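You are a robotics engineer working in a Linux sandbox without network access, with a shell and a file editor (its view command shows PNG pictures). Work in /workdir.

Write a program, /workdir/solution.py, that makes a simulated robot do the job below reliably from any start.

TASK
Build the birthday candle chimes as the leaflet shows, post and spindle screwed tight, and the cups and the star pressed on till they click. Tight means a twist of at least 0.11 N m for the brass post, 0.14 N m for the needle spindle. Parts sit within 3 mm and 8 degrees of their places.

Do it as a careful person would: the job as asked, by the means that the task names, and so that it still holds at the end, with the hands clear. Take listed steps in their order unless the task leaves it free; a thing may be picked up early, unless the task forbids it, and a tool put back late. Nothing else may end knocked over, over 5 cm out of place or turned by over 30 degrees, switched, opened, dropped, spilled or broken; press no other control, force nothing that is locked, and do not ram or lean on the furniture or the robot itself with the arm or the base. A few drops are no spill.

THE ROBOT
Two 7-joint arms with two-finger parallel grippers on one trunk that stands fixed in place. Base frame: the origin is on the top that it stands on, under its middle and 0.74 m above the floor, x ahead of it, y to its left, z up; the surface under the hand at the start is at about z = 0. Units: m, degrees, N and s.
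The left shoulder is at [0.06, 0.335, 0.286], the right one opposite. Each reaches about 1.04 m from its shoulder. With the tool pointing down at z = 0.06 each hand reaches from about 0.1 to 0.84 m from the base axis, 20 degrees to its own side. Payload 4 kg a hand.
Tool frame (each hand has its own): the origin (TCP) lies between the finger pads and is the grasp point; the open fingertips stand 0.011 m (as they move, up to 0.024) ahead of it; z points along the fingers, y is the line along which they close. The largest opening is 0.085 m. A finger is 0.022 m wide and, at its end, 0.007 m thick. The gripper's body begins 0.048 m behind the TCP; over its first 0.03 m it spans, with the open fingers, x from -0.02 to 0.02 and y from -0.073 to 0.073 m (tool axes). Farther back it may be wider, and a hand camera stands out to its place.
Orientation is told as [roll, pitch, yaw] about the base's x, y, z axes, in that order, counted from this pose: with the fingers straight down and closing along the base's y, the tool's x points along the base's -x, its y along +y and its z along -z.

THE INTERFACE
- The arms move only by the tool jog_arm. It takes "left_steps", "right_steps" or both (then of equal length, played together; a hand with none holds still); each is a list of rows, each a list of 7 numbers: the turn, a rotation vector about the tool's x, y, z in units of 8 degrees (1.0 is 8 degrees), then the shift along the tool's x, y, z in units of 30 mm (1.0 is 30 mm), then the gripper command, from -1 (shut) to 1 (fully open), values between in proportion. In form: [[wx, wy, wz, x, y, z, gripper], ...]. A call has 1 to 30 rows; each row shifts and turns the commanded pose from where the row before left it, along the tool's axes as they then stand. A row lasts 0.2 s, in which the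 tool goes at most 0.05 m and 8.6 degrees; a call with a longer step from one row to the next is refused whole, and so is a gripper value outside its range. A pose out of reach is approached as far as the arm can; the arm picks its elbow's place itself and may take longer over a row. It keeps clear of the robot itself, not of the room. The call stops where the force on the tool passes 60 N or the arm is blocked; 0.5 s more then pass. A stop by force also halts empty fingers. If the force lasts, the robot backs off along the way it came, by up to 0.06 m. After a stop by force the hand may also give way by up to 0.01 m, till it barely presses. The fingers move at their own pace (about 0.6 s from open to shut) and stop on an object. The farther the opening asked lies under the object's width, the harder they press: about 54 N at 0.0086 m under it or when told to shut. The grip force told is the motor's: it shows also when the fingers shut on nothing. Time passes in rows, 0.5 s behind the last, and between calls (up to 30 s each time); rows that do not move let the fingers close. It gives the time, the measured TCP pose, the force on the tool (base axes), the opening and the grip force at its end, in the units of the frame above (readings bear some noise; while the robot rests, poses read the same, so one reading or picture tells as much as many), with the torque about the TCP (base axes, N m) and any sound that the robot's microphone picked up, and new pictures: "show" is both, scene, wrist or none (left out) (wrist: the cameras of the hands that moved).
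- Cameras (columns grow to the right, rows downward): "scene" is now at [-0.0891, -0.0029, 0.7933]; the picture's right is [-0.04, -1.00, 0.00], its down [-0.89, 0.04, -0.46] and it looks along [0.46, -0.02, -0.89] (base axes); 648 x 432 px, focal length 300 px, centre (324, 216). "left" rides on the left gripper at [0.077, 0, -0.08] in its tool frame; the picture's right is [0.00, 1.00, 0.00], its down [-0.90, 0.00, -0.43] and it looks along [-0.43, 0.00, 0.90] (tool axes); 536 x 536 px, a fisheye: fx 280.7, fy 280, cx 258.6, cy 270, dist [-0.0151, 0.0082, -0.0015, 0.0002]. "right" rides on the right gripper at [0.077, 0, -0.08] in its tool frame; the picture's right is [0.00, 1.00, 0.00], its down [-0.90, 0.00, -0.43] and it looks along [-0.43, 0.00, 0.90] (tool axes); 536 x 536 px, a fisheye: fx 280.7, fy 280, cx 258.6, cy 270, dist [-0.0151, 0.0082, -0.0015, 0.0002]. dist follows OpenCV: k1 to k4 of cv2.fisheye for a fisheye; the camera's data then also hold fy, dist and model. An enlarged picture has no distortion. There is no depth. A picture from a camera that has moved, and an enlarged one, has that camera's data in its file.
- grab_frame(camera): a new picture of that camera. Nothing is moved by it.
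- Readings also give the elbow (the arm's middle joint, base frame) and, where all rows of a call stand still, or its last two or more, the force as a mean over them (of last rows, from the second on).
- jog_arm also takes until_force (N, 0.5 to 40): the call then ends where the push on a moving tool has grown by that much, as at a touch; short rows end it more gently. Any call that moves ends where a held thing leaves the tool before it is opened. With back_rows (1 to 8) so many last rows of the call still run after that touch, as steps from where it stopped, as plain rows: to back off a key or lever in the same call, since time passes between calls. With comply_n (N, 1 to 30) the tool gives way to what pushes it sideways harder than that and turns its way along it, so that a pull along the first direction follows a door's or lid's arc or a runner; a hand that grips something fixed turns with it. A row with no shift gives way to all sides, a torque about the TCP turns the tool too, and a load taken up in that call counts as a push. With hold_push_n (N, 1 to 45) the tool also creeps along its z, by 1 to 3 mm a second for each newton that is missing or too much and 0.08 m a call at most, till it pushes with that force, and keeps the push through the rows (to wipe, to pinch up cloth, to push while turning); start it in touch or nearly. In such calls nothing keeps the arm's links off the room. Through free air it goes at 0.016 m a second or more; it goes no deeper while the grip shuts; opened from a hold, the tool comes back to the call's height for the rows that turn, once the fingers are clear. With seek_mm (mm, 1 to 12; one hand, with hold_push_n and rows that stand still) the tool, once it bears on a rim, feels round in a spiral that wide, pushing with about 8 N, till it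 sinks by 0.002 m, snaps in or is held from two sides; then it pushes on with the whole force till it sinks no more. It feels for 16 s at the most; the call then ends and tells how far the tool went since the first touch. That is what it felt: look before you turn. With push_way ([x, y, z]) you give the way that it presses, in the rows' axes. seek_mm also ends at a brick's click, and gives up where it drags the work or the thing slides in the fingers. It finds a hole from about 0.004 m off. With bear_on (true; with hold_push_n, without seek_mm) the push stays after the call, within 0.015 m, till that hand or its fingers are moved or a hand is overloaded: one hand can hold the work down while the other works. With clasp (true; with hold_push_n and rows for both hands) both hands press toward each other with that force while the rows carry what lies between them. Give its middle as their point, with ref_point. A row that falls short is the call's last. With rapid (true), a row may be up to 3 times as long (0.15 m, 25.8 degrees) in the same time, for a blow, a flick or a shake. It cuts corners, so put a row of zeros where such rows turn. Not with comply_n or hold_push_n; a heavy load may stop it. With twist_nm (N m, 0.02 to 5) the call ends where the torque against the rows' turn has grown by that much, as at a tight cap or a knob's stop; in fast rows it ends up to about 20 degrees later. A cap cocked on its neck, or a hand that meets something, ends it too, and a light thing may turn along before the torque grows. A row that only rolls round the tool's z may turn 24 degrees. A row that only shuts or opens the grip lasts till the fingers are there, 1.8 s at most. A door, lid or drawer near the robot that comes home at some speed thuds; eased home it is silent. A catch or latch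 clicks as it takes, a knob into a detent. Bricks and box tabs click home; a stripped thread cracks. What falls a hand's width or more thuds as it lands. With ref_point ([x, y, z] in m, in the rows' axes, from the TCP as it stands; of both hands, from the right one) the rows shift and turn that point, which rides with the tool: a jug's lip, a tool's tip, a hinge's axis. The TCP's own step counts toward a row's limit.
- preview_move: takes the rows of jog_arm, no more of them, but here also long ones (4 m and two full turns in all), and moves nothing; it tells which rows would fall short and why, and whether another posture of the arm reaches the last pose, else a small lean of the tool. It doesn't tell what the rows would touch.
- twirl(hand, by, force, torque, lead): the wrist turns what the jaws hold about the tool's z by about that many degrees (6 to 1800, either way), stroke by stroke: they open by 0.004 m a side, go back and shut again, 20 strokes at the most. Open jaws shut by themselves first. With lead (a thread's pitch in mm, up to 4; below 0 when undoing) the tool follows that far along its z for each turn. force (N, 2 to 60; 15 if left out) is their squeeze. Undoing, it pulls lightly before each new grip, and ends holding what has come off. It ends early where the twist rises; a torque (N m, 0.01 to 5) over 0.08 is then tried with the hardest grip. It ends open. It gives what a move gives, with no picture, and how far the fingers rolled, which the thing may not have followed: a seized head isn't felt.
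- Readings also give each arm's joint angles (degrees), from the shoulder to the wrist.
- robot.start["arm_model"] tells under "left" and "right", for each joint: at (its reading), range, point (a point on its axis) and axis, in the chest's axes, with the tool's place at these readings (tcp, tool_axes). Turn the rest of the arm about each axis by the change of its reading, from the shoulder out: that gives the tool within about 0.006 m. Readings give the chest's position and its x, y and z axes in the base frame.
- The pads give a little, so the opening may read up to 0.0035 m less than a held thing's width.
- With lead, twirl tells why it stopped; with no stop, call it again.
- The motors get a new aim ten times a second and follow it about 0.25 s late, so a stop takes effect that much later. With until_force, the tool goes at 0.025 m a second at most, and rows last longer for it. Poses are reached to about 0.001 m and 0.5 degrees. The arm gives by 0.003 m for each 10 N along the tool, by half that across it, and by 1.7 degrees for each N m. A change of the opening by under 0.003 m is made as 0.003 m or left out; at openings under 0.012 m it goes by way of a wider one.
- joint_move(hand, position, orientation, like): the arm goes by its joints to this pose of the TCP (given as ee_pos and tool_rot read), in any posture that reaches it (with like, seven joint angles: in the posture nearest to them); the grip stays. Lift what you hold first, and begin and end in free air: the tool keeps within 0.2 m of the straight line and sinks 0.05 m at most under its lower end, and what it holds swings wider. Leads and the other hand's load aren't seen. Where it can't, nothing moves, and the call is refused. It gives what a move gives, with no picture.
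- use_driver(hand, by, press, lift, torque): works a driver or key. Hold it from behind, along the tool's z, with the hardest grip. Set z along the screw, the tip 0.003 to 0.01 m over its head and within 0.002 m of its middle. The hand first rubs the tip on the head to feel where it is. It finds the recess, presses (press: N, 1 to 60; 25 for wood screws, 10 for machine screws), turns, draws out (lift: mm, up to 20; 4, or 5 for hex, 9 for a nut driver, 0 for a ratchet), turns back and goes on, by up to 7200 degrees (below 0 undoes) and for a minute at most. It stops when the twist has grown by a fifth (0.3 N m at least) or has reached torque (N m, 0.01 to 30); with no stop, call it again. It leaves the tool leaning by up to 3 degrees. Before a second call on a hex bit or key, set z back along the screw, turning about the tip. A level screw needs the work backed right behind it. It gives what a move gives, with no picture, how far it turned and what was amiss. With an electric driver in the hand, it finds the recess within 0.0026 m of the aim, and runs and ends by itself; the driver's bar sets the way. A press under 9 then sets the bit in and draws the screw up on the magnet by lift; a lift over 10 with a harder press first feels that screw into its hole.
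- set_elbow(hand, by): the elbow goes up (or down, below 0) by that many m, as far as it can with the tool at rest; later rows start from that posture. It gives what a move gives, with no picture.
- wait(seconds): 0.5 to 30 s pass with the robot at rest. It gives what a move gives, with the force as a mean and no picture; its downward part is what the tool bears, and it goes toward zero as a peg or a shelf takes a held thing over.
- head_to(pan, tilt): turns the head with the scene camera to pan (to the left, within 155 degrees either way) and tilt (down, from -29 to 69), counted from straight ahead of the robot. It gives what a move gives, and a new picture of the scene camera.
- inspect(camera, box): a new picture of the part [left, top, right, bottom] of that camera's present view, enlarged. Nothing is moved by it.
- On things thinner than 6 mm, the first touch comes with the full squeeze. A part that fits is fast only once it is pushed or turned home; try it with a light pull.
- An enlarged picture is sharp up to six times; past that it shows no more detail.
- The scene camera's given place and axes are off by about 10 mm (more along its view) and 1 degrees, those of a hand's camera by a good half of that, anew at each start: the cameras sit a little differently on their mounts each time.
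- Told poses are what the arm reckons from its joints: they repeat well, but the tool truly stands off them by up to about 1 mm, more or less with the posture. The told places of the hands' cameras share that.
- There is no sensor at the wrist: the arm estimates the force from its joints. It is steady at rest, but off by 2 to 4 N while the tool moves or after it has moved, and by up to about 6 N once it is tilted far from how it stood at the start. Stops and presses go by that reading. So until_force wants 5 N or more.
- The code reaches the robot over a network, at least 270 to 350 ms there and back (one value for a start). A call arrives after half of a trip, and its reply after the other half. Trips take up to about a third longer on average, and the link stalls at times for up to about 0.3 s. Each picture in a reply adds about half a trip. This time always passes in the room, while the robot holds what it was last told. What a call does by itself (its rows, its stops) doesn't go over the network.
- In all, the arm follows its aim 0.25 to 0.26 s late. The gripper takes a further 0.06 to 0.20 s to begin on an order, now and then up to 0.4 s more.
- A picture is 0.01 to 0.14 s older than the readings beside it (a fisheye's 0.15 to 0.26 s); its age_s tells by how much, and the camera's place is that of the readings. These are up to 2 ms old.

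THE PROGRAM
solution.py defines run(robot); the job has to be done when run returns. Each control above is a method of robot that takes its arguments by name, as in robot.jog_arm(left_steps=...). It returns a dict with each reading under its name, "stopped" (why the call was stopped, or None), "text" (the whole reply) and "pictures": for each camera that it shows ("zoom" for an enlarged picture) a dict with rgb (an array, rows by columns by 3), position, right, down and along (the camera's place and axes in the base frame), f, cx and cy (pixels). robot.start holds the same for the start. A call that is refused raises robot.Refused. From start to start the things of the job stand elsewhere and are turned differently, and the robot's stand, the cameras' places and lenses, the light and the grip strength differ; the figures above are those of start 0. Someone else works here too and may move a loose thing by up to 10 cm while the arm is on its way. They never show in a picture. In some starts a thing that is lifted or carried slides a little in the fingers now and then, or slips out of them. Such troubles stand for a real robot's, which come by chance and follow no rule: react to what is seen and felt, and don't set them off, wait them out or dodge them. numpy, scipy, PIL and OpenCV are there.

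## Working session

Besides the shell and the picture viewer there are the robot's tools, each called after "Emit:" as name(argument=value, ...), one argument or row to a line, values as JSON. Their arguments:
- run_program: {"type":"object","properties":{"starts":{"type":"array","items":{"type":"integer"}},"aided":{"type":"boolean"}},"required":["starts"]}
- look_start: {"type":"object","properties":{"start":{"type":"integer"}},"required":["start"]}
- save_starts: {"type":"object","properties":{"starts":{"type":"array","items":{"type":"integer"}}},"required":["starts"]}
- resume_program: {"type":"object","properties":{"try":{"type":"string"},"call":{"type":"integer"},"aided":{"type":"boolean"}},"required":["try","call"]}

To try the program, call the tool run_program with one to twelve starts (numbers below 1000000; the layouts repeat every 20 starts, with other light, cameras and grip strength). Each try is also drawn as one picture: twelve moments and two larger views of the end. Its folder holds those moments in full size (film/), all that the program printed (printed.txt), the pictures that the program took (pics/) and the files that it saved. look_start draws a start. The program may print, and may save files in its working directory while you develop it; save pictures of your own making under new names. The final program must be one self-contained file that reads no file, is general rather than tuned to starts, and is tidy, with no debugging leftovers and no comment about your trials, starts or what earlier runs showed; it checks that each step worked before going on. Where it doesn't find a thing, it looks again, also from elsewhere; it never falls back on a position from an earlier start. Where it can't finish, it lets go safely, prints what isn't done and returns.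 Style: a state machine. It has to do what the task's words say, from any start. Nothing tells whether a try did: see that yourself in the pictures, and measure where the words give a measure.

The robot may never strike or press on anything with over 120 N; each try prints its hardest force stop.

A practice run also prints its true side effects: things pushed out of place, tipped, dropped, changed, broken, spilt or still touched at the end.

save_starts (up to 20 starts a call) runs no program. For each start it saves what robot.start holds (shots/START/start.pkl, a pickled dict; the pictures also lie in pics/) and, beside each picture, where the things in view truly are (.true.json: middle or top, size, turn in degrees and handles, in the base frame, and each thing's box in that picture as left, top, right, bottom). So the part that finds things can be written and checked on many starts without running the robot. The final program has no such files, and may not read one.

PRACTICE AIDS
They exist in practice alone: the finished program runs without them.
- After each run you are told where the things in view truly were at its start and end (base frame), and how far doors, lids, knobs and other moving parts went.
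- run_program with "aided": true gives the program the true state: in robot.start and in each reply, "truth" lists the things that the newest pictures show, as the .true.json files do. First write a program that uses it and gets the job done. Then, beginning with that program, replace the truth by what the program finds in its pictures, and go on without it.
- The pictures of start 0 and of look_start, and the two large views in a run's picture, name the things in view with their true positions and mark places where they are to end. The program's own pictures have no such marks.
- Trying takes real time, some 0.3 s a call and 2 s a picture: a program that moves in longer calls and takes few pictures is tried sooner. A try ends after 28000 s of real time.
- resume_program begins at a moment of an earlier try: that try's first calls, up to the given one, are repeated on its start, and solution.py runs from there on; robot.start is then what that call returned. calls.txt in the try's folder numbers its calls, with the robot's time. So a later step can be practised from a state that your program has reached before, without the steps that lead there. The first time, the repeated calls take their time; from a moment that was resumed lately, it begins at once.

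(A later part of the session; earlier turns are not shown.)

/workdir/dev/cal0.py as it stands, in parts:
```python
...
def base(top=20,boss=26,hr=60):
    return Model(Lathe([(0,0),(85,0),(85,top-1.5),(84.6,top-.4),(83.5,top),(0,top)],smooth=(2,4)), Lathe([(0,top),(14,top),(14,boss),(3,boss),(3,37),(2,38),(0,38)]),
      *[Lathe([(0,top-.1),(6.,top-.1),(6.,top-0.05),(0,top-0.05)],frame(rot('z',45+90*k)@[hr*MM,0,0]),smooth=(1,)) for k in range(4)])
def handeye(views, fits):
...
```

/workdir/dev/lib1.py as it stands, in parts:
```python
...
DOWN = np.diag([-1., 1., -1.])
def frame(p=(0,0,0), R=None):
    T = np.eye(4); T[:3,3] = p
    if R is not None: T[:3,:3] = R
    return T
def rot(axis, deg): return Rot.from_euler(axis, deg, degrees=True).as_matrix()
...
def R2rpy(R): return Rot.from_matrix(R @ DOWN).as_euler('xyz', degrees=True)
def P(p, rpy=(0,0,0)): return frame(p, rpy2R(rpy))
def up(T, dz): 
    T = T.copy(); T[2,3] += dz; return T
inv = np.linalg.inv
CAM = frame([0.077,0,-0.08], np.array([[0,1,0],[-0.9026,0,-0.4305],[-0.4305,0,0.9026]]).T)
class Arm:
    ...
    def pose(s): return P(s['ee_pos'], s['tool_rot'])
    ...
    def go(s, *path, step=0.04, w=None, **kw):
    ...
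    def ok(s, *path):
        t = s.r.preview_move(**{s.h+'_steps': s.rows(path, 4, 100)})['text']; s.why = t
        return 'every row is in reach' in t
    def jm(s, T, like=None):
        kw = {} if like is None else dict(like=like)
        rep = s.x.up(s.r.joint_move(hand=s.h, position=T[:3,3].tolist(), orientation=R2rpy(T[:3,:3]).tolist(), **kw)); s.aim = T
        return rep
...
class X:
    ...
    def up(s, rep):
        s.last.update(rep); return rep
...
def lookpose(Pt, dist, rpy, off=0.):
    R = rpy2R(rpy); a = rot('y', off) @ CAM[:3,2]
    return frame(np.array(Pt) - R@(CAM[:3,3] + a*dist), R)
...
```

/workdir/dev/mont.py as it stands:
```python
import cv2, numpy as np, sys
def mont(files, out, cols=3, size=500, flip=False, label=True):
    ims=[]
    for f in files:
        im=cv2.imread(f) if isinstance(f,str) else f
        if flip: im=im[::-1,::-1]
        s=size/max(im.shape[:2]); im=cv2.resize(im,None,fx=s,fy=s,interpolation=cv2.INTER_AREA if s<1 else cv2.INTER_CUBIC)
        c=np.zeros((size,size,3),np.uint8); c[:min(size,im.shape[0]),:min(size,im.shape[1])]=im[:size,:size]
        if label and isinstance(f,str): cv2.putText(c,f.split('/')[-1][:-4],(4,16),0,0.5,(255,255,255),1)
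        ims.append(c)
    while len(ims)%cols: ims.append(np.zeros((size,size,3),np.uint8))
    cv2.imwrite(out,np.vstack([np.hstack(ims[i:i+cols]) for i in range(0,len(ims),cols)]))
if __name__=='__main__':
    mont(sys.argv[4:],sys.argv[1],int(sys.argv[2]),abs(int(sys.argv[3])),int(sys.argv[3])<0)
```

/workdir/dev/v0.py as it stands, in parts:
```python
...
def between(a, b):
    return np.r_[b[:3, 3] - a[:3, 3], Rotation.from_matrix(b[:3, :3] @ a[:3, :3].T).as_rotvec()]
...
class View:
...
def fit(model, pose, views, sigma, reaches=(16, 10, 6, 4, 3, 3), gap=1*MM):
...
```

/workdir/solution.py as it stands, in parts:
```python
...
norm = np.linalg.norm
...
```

View /tmp/a.png

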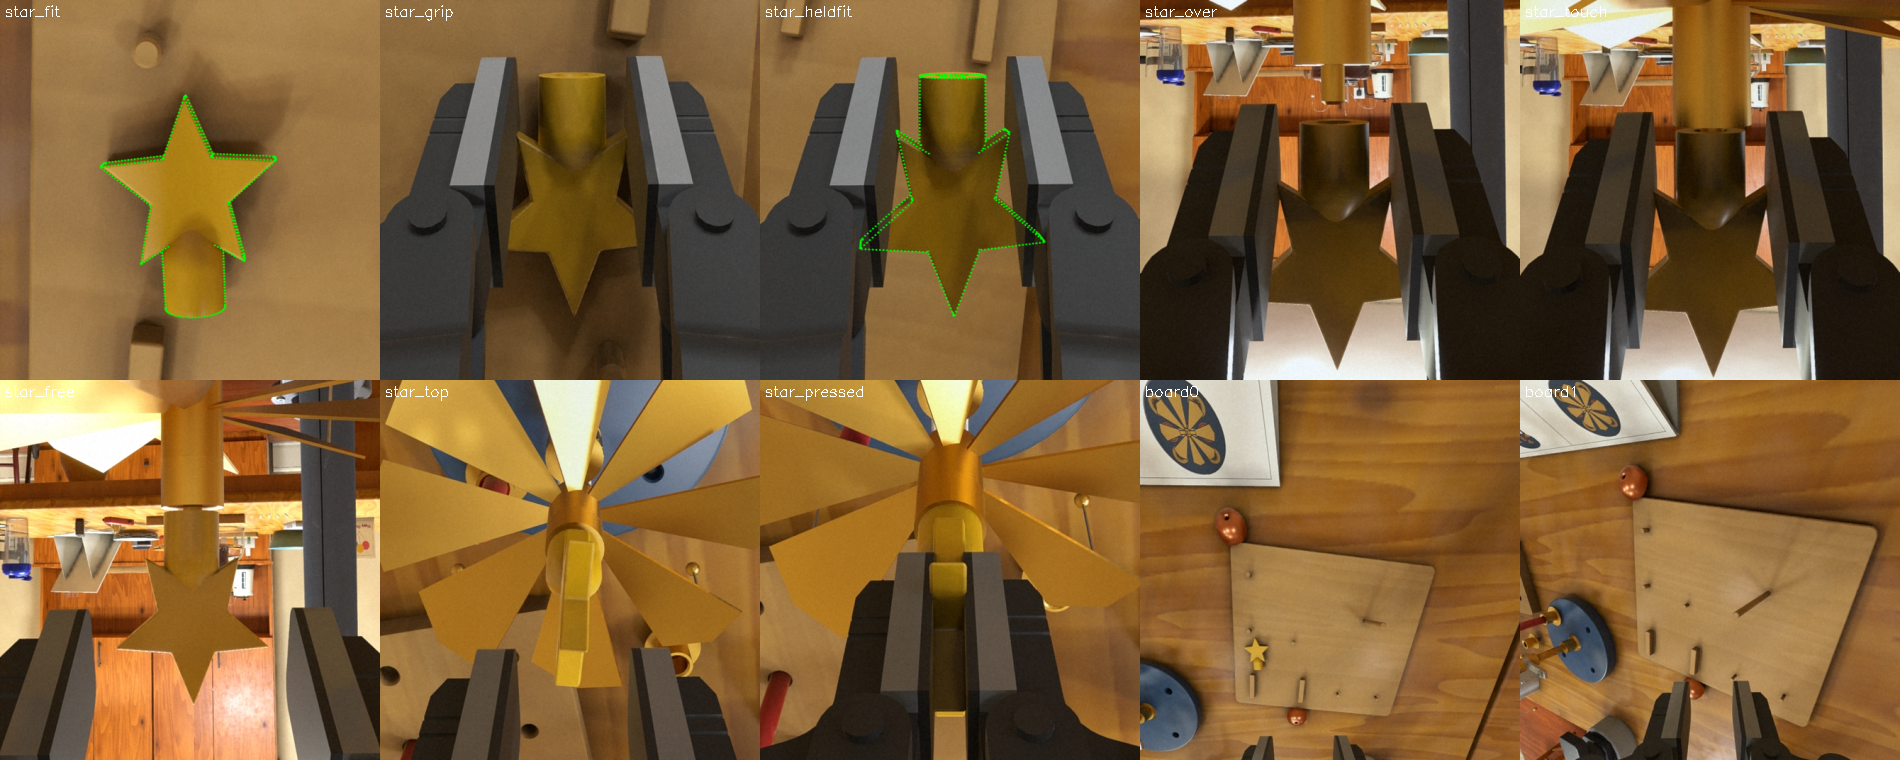

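```bash
cd /workdir; python3 - <<'E'
import pickle,numpy as np,sys,glob,json
sys.path.insert(0,'dev')
from lib1 import *
for n in ['017_start0/board0','017_start0/star0','016_start0/bell_over','017_start0/star_held','014_start0/a0']:
    p=pickle.load(open(f'runs/{n}.pkl','rb')); C=p['tool']@CAM
    print(n,p['f'],p['cx'],p['cy'],np.round(C[:3,:3].T@p['along'],3),np.round(C[:3,:3].T@p['right'],3),np.round(inv(p['tool'])@[*p['position'],1],4), list(p.keys()))
print(sorted(glob.glob('runs/017_start0/pics/*'))[:8]); f=sorted(glob.glob('runs/017_start0/pics/*.json'))[3]; print(f,open(f).read()[:700])
s=pickle.load(open('shots/3/start.pkl','rb')); print(s.keys()); print(s['arm_model']['left']); print(s['arm_model']['right']); print({k:v for k,v in s['pictures']['left'].items() if k!='rgb'})
for i in range(0,20,3):
    s=pickle.load(open(f'shots/{i}/start.pkl','rb'))
    for h in ('left','right'):
        q=s['pictures'][h]; T=P(s[h+'_ee_pos'],s[h+'_tool_rot']); print(i,h,np.round(inv(T)@[*q['position'],1],4)[:3],np.round(T[:3,:3].T@q['along'],3),q['f'],q['cx'],q['cy'])
E
```

```text
017_start0/board0 294.3 229.1 458.3 [-0.    -0.001  1.   ] [1.    0.001 0.   ] [ 7.66e-02  3.00e-04 -8.08e-02  1.00e+00] ['position', 'right', 'down', 'along', 'f', 'cx', 'cy', 'age_s', 'rgb', 'tool', 'width', 'truth']
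017_start0/star0 1057.7 274.7 435.2 [-0.003 -0.002  1.   ] [1.    0.    0.003] [ 0.0766  0.001  -0.0809  1.    ] ['position', 'right', 'down', 'along', 'f', 'cx', 'cy', 'age_s', 'rgb', 'tool', 'width', 'truth']
016_start0/bell_over 287.3 266.9 123.4 [-0.001  0.     1.   ] [1.    0.001 0.001] [ 7.68e-02  3.00e-04 -8.11e-02  1.00e+00] ['position', 'right', 'down', 'along', 'f', 'cx', 'cy', 'age_s', 'rgb', 'tool', 'width', 'truth']
017_start0/star_held 843.5 266.4 -39.5 [ 0.001 -0.002  1.   ] [ 1.     0.001 -0.001] [ 7.75e-02 -4.00e-04 -8.07e-02  1.00e+00] ['position', 'right', 'down', 'along', 'f', 'cx', 'cy', 'age_s', 'rgb', 'tool', 'width', 'truth']
014_start0/a0 1320.0 273.3 18.8 [ 0. -0.  1.] [ 1.     0.001 -0.   ] [ 7.71e-02  4.00e-04 -8.09e-02  1.00e+00] ['position', 'right', 'down', 'along', 'f', 'cx', 'cy', 'age_s', 'rgb', 'tool', 'width', 'truth']
['runs/017_start0/pics/185_zoom.json', 'runs/017_start0/pics/185_zoom.png', 'runs/017_start0/pics/199_zoom.json', 'runs/017_start0/pics/199_zoom.png', 'runs/017_start0/pics/202_zoom.json', 'runs/017_start0/pics/202_zoom.png', 'runs/017_start0/pics/205_scene.json', 'runs/017_start0/pics/205_scene.png']
runs/017_start0/pics/205_scene.json {"position": [-0.0891, -0.0029, 0.7933], "right": [-0.0404, -0.9992, 0.0], "down": [-0.885, 0.0358, -0.4642], "along": [0.4638, -0.0188, -0.8857], "f": 300.5, "cx": 324.0, "cy": 216.0, "age_s": 0.042}
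dict_keys(['stopped', 'text', 'time', 'left_ee_pos', 'left_tool_rot', 'left_contact_force', 'left_ft_torque', 'left_width', 'left_finger_force', 'left_joint angles', 'left_elbow', 'right_ee_pos', 'right_tool_rot', 'right_contact_force', 'right_ft_torque', 'right_width', 'right_finger_force', 'right_joint angles', 'right_elbow', 'chest position', 'chest axes', 'head pan, tilt', 'pictures', 'arm_model'])
{'at': [-40.18, 35.62, -75.26, 96.59, 35.48, 76.12, 138.37], 'range': [[-175.0, 175.0], [-126.0, 126.0], [-175.0, 175.0], [2.0, 145.0], [-175.0, 175.0], [-117.0, 117.0], [-175.0, 175.0]], 'point': [[0.06, 0.33, -0.1283], [0.0565, 0.3341, 0.0], [0.146, 0.418, 0.1711], [0.2369, 0.4926, 0.3457], [0.3853, 0.3538, 0.2991], [0.4621, 0.2854, 0.2737], [0.4619, 0.2854, 0.1062]], 'axis': [[0.0, 0.0, -1.0], [-0.6452, 0.764, 0.0], [0.4449, 0.3758, 0.8129], [0.4365, 0.7016, -0.5632], [0.7257, -0.6446, -0.2405], [0.6641, 0.7476, 0.0003], [-0.0003, 0.0007, -1.0]], 'slides': [False, False, False, False, False, False, False], 'tcp': [0.4619, 0.2854, -0.0358], 'tool_axes': [[-1.0, -0.0003, 0.0003], [-0.0003, 1.0, 0.0007], [-0.0003, 0.0007, -1.0]]}
{'at': [11.74, 25.89, -29.52, 86.94, 13.19, 70.63, 136.81], 'range': [[-175.0, 175.0], [-126.0, 126.0], [-175.0, 175.0], [2.0, 145.0], [-175.0, 175.0], [-117.0, 117.0], [-175.0, 175.0]], 'point': [[0.06, -0.33, -0.1283], [0.0611, -0.3353, 0.0], [0.1523, -0.3228, 0.1893], [0.2384, -0.2993, 0.3799], [0.3779, -0.1599, 0.3122], [0.4507, -0.0913, 0.2771], [0.4506, -0.0912, 0.1097]], 'axis': [[0.0, 0.0, 1.0], [-0.2035, 0.9791, 0.0], [-0.4275, -0.0889, -0.8996], [-0.6111, 0.7618, 0.2151], [-0.6881, -0.6455, 0.3314], [-0.6842, 0.7293, -0.0001], [-0.0003, -0.0001, 1.0]], 'slides': [False, False, False, False, False, False, False], 'tcp': [0.4506, -0.0912,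 -0.0324], 'tool_axes': [[-1.0, 0.0002, -0.0003], [0.0002, 1.0, 0.0001], [0.0003, 0.0001, -1.0]]}
{'position': array([0.3858, 0.2846, 0.3301]), 'right': array([-1.1e-03,  1.0e+00,  9.0e-04]), 'down': array([9.028e-01, 6.000e-04, 4.300e-01]), 'along': array([ 0.43  ,  0.0012, -0.9028]), 'f': 280.7, 'cx': 258.6, 'cy': 270.0, 'fy': 280.0, 'dist': array([-0.0151,  0.0082, -0.0015,  0.0002]), 'model': 'fisheye', 'age_s': 0.204}
0 left [ 0.0761  0.0014 -0.0804] [-0.43   0.     0.903] 280.7 258.6 270.0
0 right [ 0.0773 -0.0003 -0.0803] [-0.431 -0.     0.902] 280.7 258.6 270.0
3 left [ 0.0761 -0.0008 -0.0804] [-0.43   0.001  0.903] 280.7 258.6 270.0
3 right [ 0.077   0.0007 -0.0809] [-0.43   0.     0.903] 280.7 258.6 270.0
6 left [ 0.0756 -0.0006 -0.0802] [-0.432 -0.     0.902] 280.7 258.6 270.0
6 right [ 0.0775  0.0005 -0.0807] [-0.431  0.     0.902] 280.7 258.6 270.0
9 left [ 0.0772  0.0009 -0.0803] [-0.431 -0.001  0.902] 280.7 258.6 270.0
9 right [ 0.0769 -0.0003 -0.0804] [-0.43  -0.002  0.903] 280.7 258.6 270.0
12 left [ 0.0781  0.0013 -0.0804] [-0.43   0.001  0.903] 280.7 258.6 270.0
12 right [ 0.0767 -0.0008 -0.0808] [-0.429  0.001  0.903] 280.7 258.6 270.0
15 left [ 0.0768 -0.001  -0.0802] [-0.43  -0.     0.903] 280.7 258.6 270.0
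15 right [ 0.0769  0.0005 -0.0805] [-0.43  -0.001  0.903] 280.7 258.6 270.0
18 left [ 0.0778 -0.0009 -0.0799] [-0.43   0.001  0.903] 280.7 258.6 270.0
18 right [ 0.0764  0.0003 -0.0807] [-0.431  0.001  0.902] 280.7 258.6 270.0
```

```bash
cd /workdir; cat > /tmp/t.py <<'E'
import sys,pickle; sys.path.insert(0,'/workdir/dev')
from lib1 import CAM,R2rpy
from v0 import *
from cal0 import base, handeye
np.set_printoptions(suppress=True,linewidth=150)
B=base(22)
for h in 'RL':
  T=frame([0.216,0.05,0],rot('z',171)); views=[];fits=[];pics=[]
  for i in range(8):
    pic=pickle.load(open(f'runs/007_start0/{h}cal{i}.pkl','rb')); v=View(pic); pics.append(pic)
    p,H,s=fit(B,T,[v],[.01]*3+[.02]*3,(40,30,20,12,8,6,4,3,3)); views.append(v); fits.append((p,H))
    print(np.round(between(pic['tool'],v.told@inv(CAM))*[1e3,1e3,1e3,57,57,57],2), np.round(pic['tool'][:3,3],3), np.round(R2rpy(pic['tool'][:3,:3])))
  for mode in ('cam','tool'):
    if mode=='tool':
        for v,pic in zip(views,pics): v.told=pic['tool']@CAM
    fix,T,x=handeye(views,fits); print(mode,np.round(x*([1e3]*3+[57]*3+[1e3]*3+[1]),2))
    print(np.round(np.std([between(T,v.told@fix@v.back@p)*[1e3,1e3,1e3,57,57,57] for v,(p,H) in zip(views,fits)],0),2))
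for n in ['012_start0/palm','014_start0/a0','014_start0/a1','014_start0/a2','014_start0/a3','017_start0/star_over','017_start0/star_touch','017_start0/star_top','017_start0/star_pressed','011_start0/spover','011_start0/sptouch','012_start0/sptouch']:
    pic=pickle.load(open(f'runs/{n}.pkl','rb')); v=View(pic); print(n,np.round(between(pic['tool'],v.told@inv(CAM))*[1e3,1e3,1e3,57,57,57],2))
E
python3 /tmp/t.py
```

```text
[-0.29 -0.62  0.71  0.08 -0.01 -0.1 ] [0.161 0.05  0.164] [0. 0. 0.]
[-1.16 -0.8   0.39  0.11  0.02  0.07] [0.198 0.102 0.164] [ -0.   0. -70.]
[-0.38 -0.48  1.07  0.06 -0.   -0.15] [0.188 0.002 0.163] [-0.  0. 60.]
[-1.33 -1.12 -0.68 -0.13 -0.09  0.01] [0.244 0.004 0.165] [ -0.  -0. 120.]
[-0.17 -0.26  0.16  0.03  0.02 -0.03] [0.271 0.05  0.165] [   0.   -0. -180.]
[-0.23 -0.08  0.92  0.21  0.05 -0.02] [0.216 0.05  0.111] [  0.  25. 120.]
[-0.17  0.36  1.51 -0.03 -0.17 -0.04] [ 0.283 -0.068  0.153] [ -0. -15. 120.]
[-0.65 -0.37  0.65  0.07  0.05 -0.1 ] [0.197 0.05  0.21 ] [-0. 25. -0.]
sd [0.95 0.61 0.7  0.12 0.17 0.33 0.17 0.16 0.74 0.37]
cam [  0.12  -0.65  -0.76   0.3   -0.35   0.3  215.9   49.7    0.86 171.39]
[0.12 0.16 0.26 0.11 0.11 0.05]
sd [0.95 0.61 0.7  0.12 0.17 0.33 0.17 0.16 0.74 0.36]
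tool [  0.28  -0.56  -0.67   0.34  -0.42   0.43 216.41  49.98   0.16 171.29]
[0.41 0.43 0.46 0.16 0.15 0.05]
[ 0.54  0.92  0.24 -0.07 -0.06 -0.05] [0.161 0.05  0.164] [0. 0. 0.]
[ 0.55  1.59  0.57 -0.05 -0.08 -0.18] [ 0.197 -0.001  0.163] [ 0.  0. 70.]
[ 0.34  1.01 -0.14  0.01 -0.01 -0.02] [0.189 0.097 0.164] [  0.   0. -60.]
[ 0.29  1.12  0.35 -0.05 -0.05  0.02] [0.243 0.097 0.163] [  -0.    0. -120.]
[ 0.66  0.97  0.54 -0.1  -0.04 -0.05] [0.27  0.05  0.164] [ -0.   0. 180.]
[ 0.46  1.43  0.77 -0.07  0.01 -0.14] [0.216 0.05  0.111] [   0.   25. -120.]
[ 0.65  0.98  0.29  0.09 -0.13 -0.09] [0.283 0.168 0.154] [  -0.  -15. -120.]
[ 0.75  1.35  0.18  0.02  0.09 -0.09] [0.197 0.05  0.21 ] [ 0. 25. -0.]
sd [0.93 0.62 0.7  0.12 0.17 0.33 0.17 0.16 0.74 0.37]
cam [ -0.1    1.09   0.5   -0.18  -0.12  -0.63 217.03  51.44   1.02 171.23]
[0.2  0.12 0.28 0.06 0.15 0.04]
sd [0.93 0.62 0.7  0.12 0.17 0.33 0.17 0.16 0.74 0.37]
tool [ -0.9    1.31   0.54  -0.12   0.02  -0.84 216.41  50.37   0.6  171.54]
[0.26 0.17 0.14 0.08 0.17 0.07]
012_start0/palm [-0.36 -0.24  0.78 -0.04 -0.03 -0.04]
014_start0/a0 [-0.41 -0.11  0.88 -0.02  0.04 -0.05]
014_start0/a1 [-0.16 -0.39  0.8   0.07 -0.03 -0.08]
014_start0/a2 [-0.24 -0.08  0.82 -0.01  0.04 -0.01]
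014_start0/a3 [-0.62 -0.43  0.55  0.02 -0.   -0.05]
017_start0/star_over [-0.34 -0.2   1.19  0.05 -0.01 -0.06]
017_start0/star_touch [-0.42 -0.21  1.09  0.03 -0.06 -0.05]
017_start0/star_top [-0.41 -0.55  0.55  0.05  0.11  0.02]
017_start0/star_pressed [-0.46 -0.31  0.78  0.07  0.03 -0.05]
011_start0/spover [-0.58 -0.17  1.22  0.03 -0.05 -0.02]
011_start0/sptouch [-0.18 -0.21  1.01  0.07 -0.01 -0.11]
012_start0/sptouch [-0.44  0.04  0.7   0.04  0.03 -0.06]
```

```bash
mkdir -p /workdir/dev/src; cd /workdir/dev; cat > recorder.py <<'E'


import pickle as _pickle, time as _time
class Recorder:
    def __init__(self, robot):
        self._robot, self.start, self.Refused = robot, robot.start, robot.Refused
        self._file = open('log.pkl', 'wb'); self._note('start', {}, robot.start)
    def _note(self, name, args, reply):
        slim = dict(reply)
        if slim.get('pictures'):
            slim['pictures'] = {k: {a: b for a, b in p.items() if a != 'rgb'} for k, p in slim['pictures'].items()}
        _pickle.dump((name, args, slim, _time.time(), _time.process_time()), self._file); self._file.flush()
    def __getattr__(self, name):
        def call(**args):
            try:
                reply = getattr(self._robot, name)(**args)
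            except self.Refused as refusal:
                self._note(name, args, {'refused': str(refusal)}); raise
            self._note(name, args, reply)
            return reply
        return call
_run = run
def run(robot):
    _run(Recorder(robot))
E
cat > survey_exp.py <<'E'
def wrap(a): return (a+180)%360-180
SH={'left':np.array([0.06,0.335,0.286]),'right':np.array([0.06,-0.335,0.286])}
def wrist(T): return T[:3,3]-0.3095*T[:3,2]
def j7(h,T):
    d=wrist(T)-SH[h]; L=np.linalg.norm(d); u=d/L; a=(0.421**2-0.3145**2+L*L)/(2*L); n=np.array([0,0,1.])-u*u[2]; n/=np.linalg.norm(n)
    f=d-a*u-n*np.sqrt(max(0.421**2-a*a,0)); b=np.cross(f,T[:3,2])
    return np.degrees(np.arctan2(-b@T[:3,0],-b@T[:3,1]))
def swing(v): return Rot.from_rotvec(v).as_matrix()
def split(T):
    b=-T[:3,2]; ax=np.cross([0,0,1.],b); s=np.linalg.norm(ax); v=ax/(s+1e-9)*np.arctan2(s,b[2]); M=swing(-v)@T[:3,:3]@DOWN
    return v,np.degrees(np.arctan2(M[1,0],M[0,0]))
def arc(h,A,B,turns,n=5):
    (va,ya),(vb,yb)=split(A),split(B); pa,pb=(wrist(T)-SH[h] for T in (A,B)); ca,cb=complex(*pa[:2]),complex(*pb[:2]); out=[]
    for t in np.linspace(0,1,n+1)[1:]:
        R=swing(va+t*(vb-va))@rot('z',ya+t*(wrap(yb-ya)+360*turns))@DOWN
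        c=(abs(ca)+t*(abs(cb)-abs(ca)))*np.exp(1j*(np.angle(ca)+t*(np.angle(cb)-np.angle(ca))))
        p=SH[h]+[c.real,c.imag,0]+0.3095*R[:,2]; p[2]=A[2,3]+t*(B[2,3]-A[2,3]); out.append(frame(p,R))
    return out
def transit(A,B,lift=None):
    a=A.aim if lift is None else up(A.aim,max(0,lift-A.aim[2,3])); now=A['joint angles'][6]*(1 if A.h=='right' else -1); opts=[]
    for turns in (0,1,-1):
        path=[a]+arc(A.h,a,B,turns,6); j=np.unwrap([j7(A.h,T) for T in path],period=360); opts.append((abs(now+j[-1]-j[0]),path))
    opts.sort(key=lambda o:o[0])
    for _,path in opts[:2]:
        if A.ok(*path):
            A.go(*path,step=0.048); print(A.h,'t',x_.last['time'],'j',A['joint angles'],'pred j7',round(j7(A.h,B)),'elbow',A['elbow']); return True
        print('  no:',A.why[:200])
    return False
def window(A,Pt,size):
    q=(inv(A.pose@CAM)@[*Pt,1])[:3]; k=size/2/q[2]; c=q[:2]/q[2]+k*np.array([[-1,-1],[1,-1],[-1,1],[1,1]]); r=np.linalg.norm(c,axis=1,keepdims=True)
    uv=c*np.arctan(r)/r*280+[258.6,270]; m=uv.mean(0); half=max(45,(np.abs(uv-m)).mean()); m=np.clip(m,half,536-half)
    return A.r.inspect(camera=A.h,box=[int(m[0]-half),int(m[1]-half),int(m[0]+half),int(m[1]+half)])
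def run(robot):
    global x_
    x=x_=X(robot); L,R=x.L,x.R
    base=[t for t in (robot.start['truth']['things'] if isinstance(robot.start['truth'],dict) else robot.start['truth']) if 'base' in t['name']][0]['centre']; B=np.array([*base[:2],0.02])
    for A,y in ((L,0.42),(R,0.),(R,-0.43)):
        if not transit(A,P([0.283,y,0.33],[0,0,180]),0.3): A.jm(P([0.283,y,0.33],[0,0,180]))
        for dx in (0.2,0.43):
            for dy in (-0.11,0.11): window(A,[dx,y+dy,0],0.27)
    robot.grab_frame(camera='scene'); robot.inspect(camera='scene',box=[162,40,486,256])
    for A,park in ((L,0.55),(R,-0.55)):
        az=np.degrees(np.arctan2(*(B-SH[A.h])[1::-1]))
        for rel,tilt,d in [(-90,22,0.27),(-30,-8,0.27),(30,0,0.19),(90,22,0.27)]:
            Rm=rot('z',az+180+rel)@rot('y',-tilt)@DOWN
            T=lookpose(B,d,R2rpy(Rm),10)
            if T[2,3]<0.14: T=lookpose(B,d+0.14-T[2,3],R2rpy(Rm),10)
            if transit(A,T): window(A,B,0.2)
        if A is L: transit(A,P([0.3,park,0.33],[0,0,180]),0.25)
E
cd /workdir; cat dev/lib1.py dev/survey_exp.py dev/recorder.py > solution.py; python3 - <<'E'
import pickle,numpy as np
import solution as s
for i in range(0,20,3):
    st=pickle.load(open(f'shots/{i}/start.pkl','rb'))
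    for h in ('left','right'):
        T=s.P(st[h+'_ee_pos'],st[h+'_tool_rot']); print(h,st[h+'_joint angles'][6],round(s.j7(h,T)),end=' | ')
    print()
B=np.array([0.216,0.05,0.02])
for rel,tilt,d in [(-90,22,0.27),(-30,-8,0.27),(30,0,0.19),(90,22,0.27)]:
    Rm=s.rot('z',68+180+rel)@s.rot('y',-tilt)@s.DOWN; T=s.lookpose(B,d,s.R2rpy(Rm),10); print(np.round(T[:3,3],3),np.round((T@s.CAM)[:3,3]-B,3),s.j7('right',T))
E
```

```text
left -139.4 -158 | right 136.0 -137 | 
left 138.4 173 | right 136.8 -148 | 
left 149.5 170 | right 143.8 -156 | 
left -148.2 -177 | right 132.9 -134 | 
left 144.8 155 | right 142.7 -164 | 
left 156.4 172 | right 139.0 -151 | 
left -136.5 -151 | right 131.9 -130 | 
[0.274 0.026 0.189] [ 0.152 -0.062  0.214] 55.34828495388137
[0.192 0.032 0.198] [0.028 0.022 0.268] 40.02336086775158
[0.22  0.024 0.123] [-0.007  0.05   0.183] -31.97343464371572
[0.158 0.074 0.189] [-0.152  0.062  0.214] -55.416992967120265
```

```bash
cd /workdir; sed -i "s/(1 if A.h=='right' else -1)/(-1 if A.h=='right' else 1)/; s/\[(-90,22,0.27),(-30,-8,0.27),(30,0,0.19),(90,22,0.27)\]/[(-95,15,0.27),(-30,-8,0.27),(30,0,0.19),(95,15,0.27)]/" dev/survey_exp.py; cat dev/lib1.py dev/survey_exp.py dev/recorder.py > solution.py; python3 -c "import solution"
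```

```text
(no output)
```

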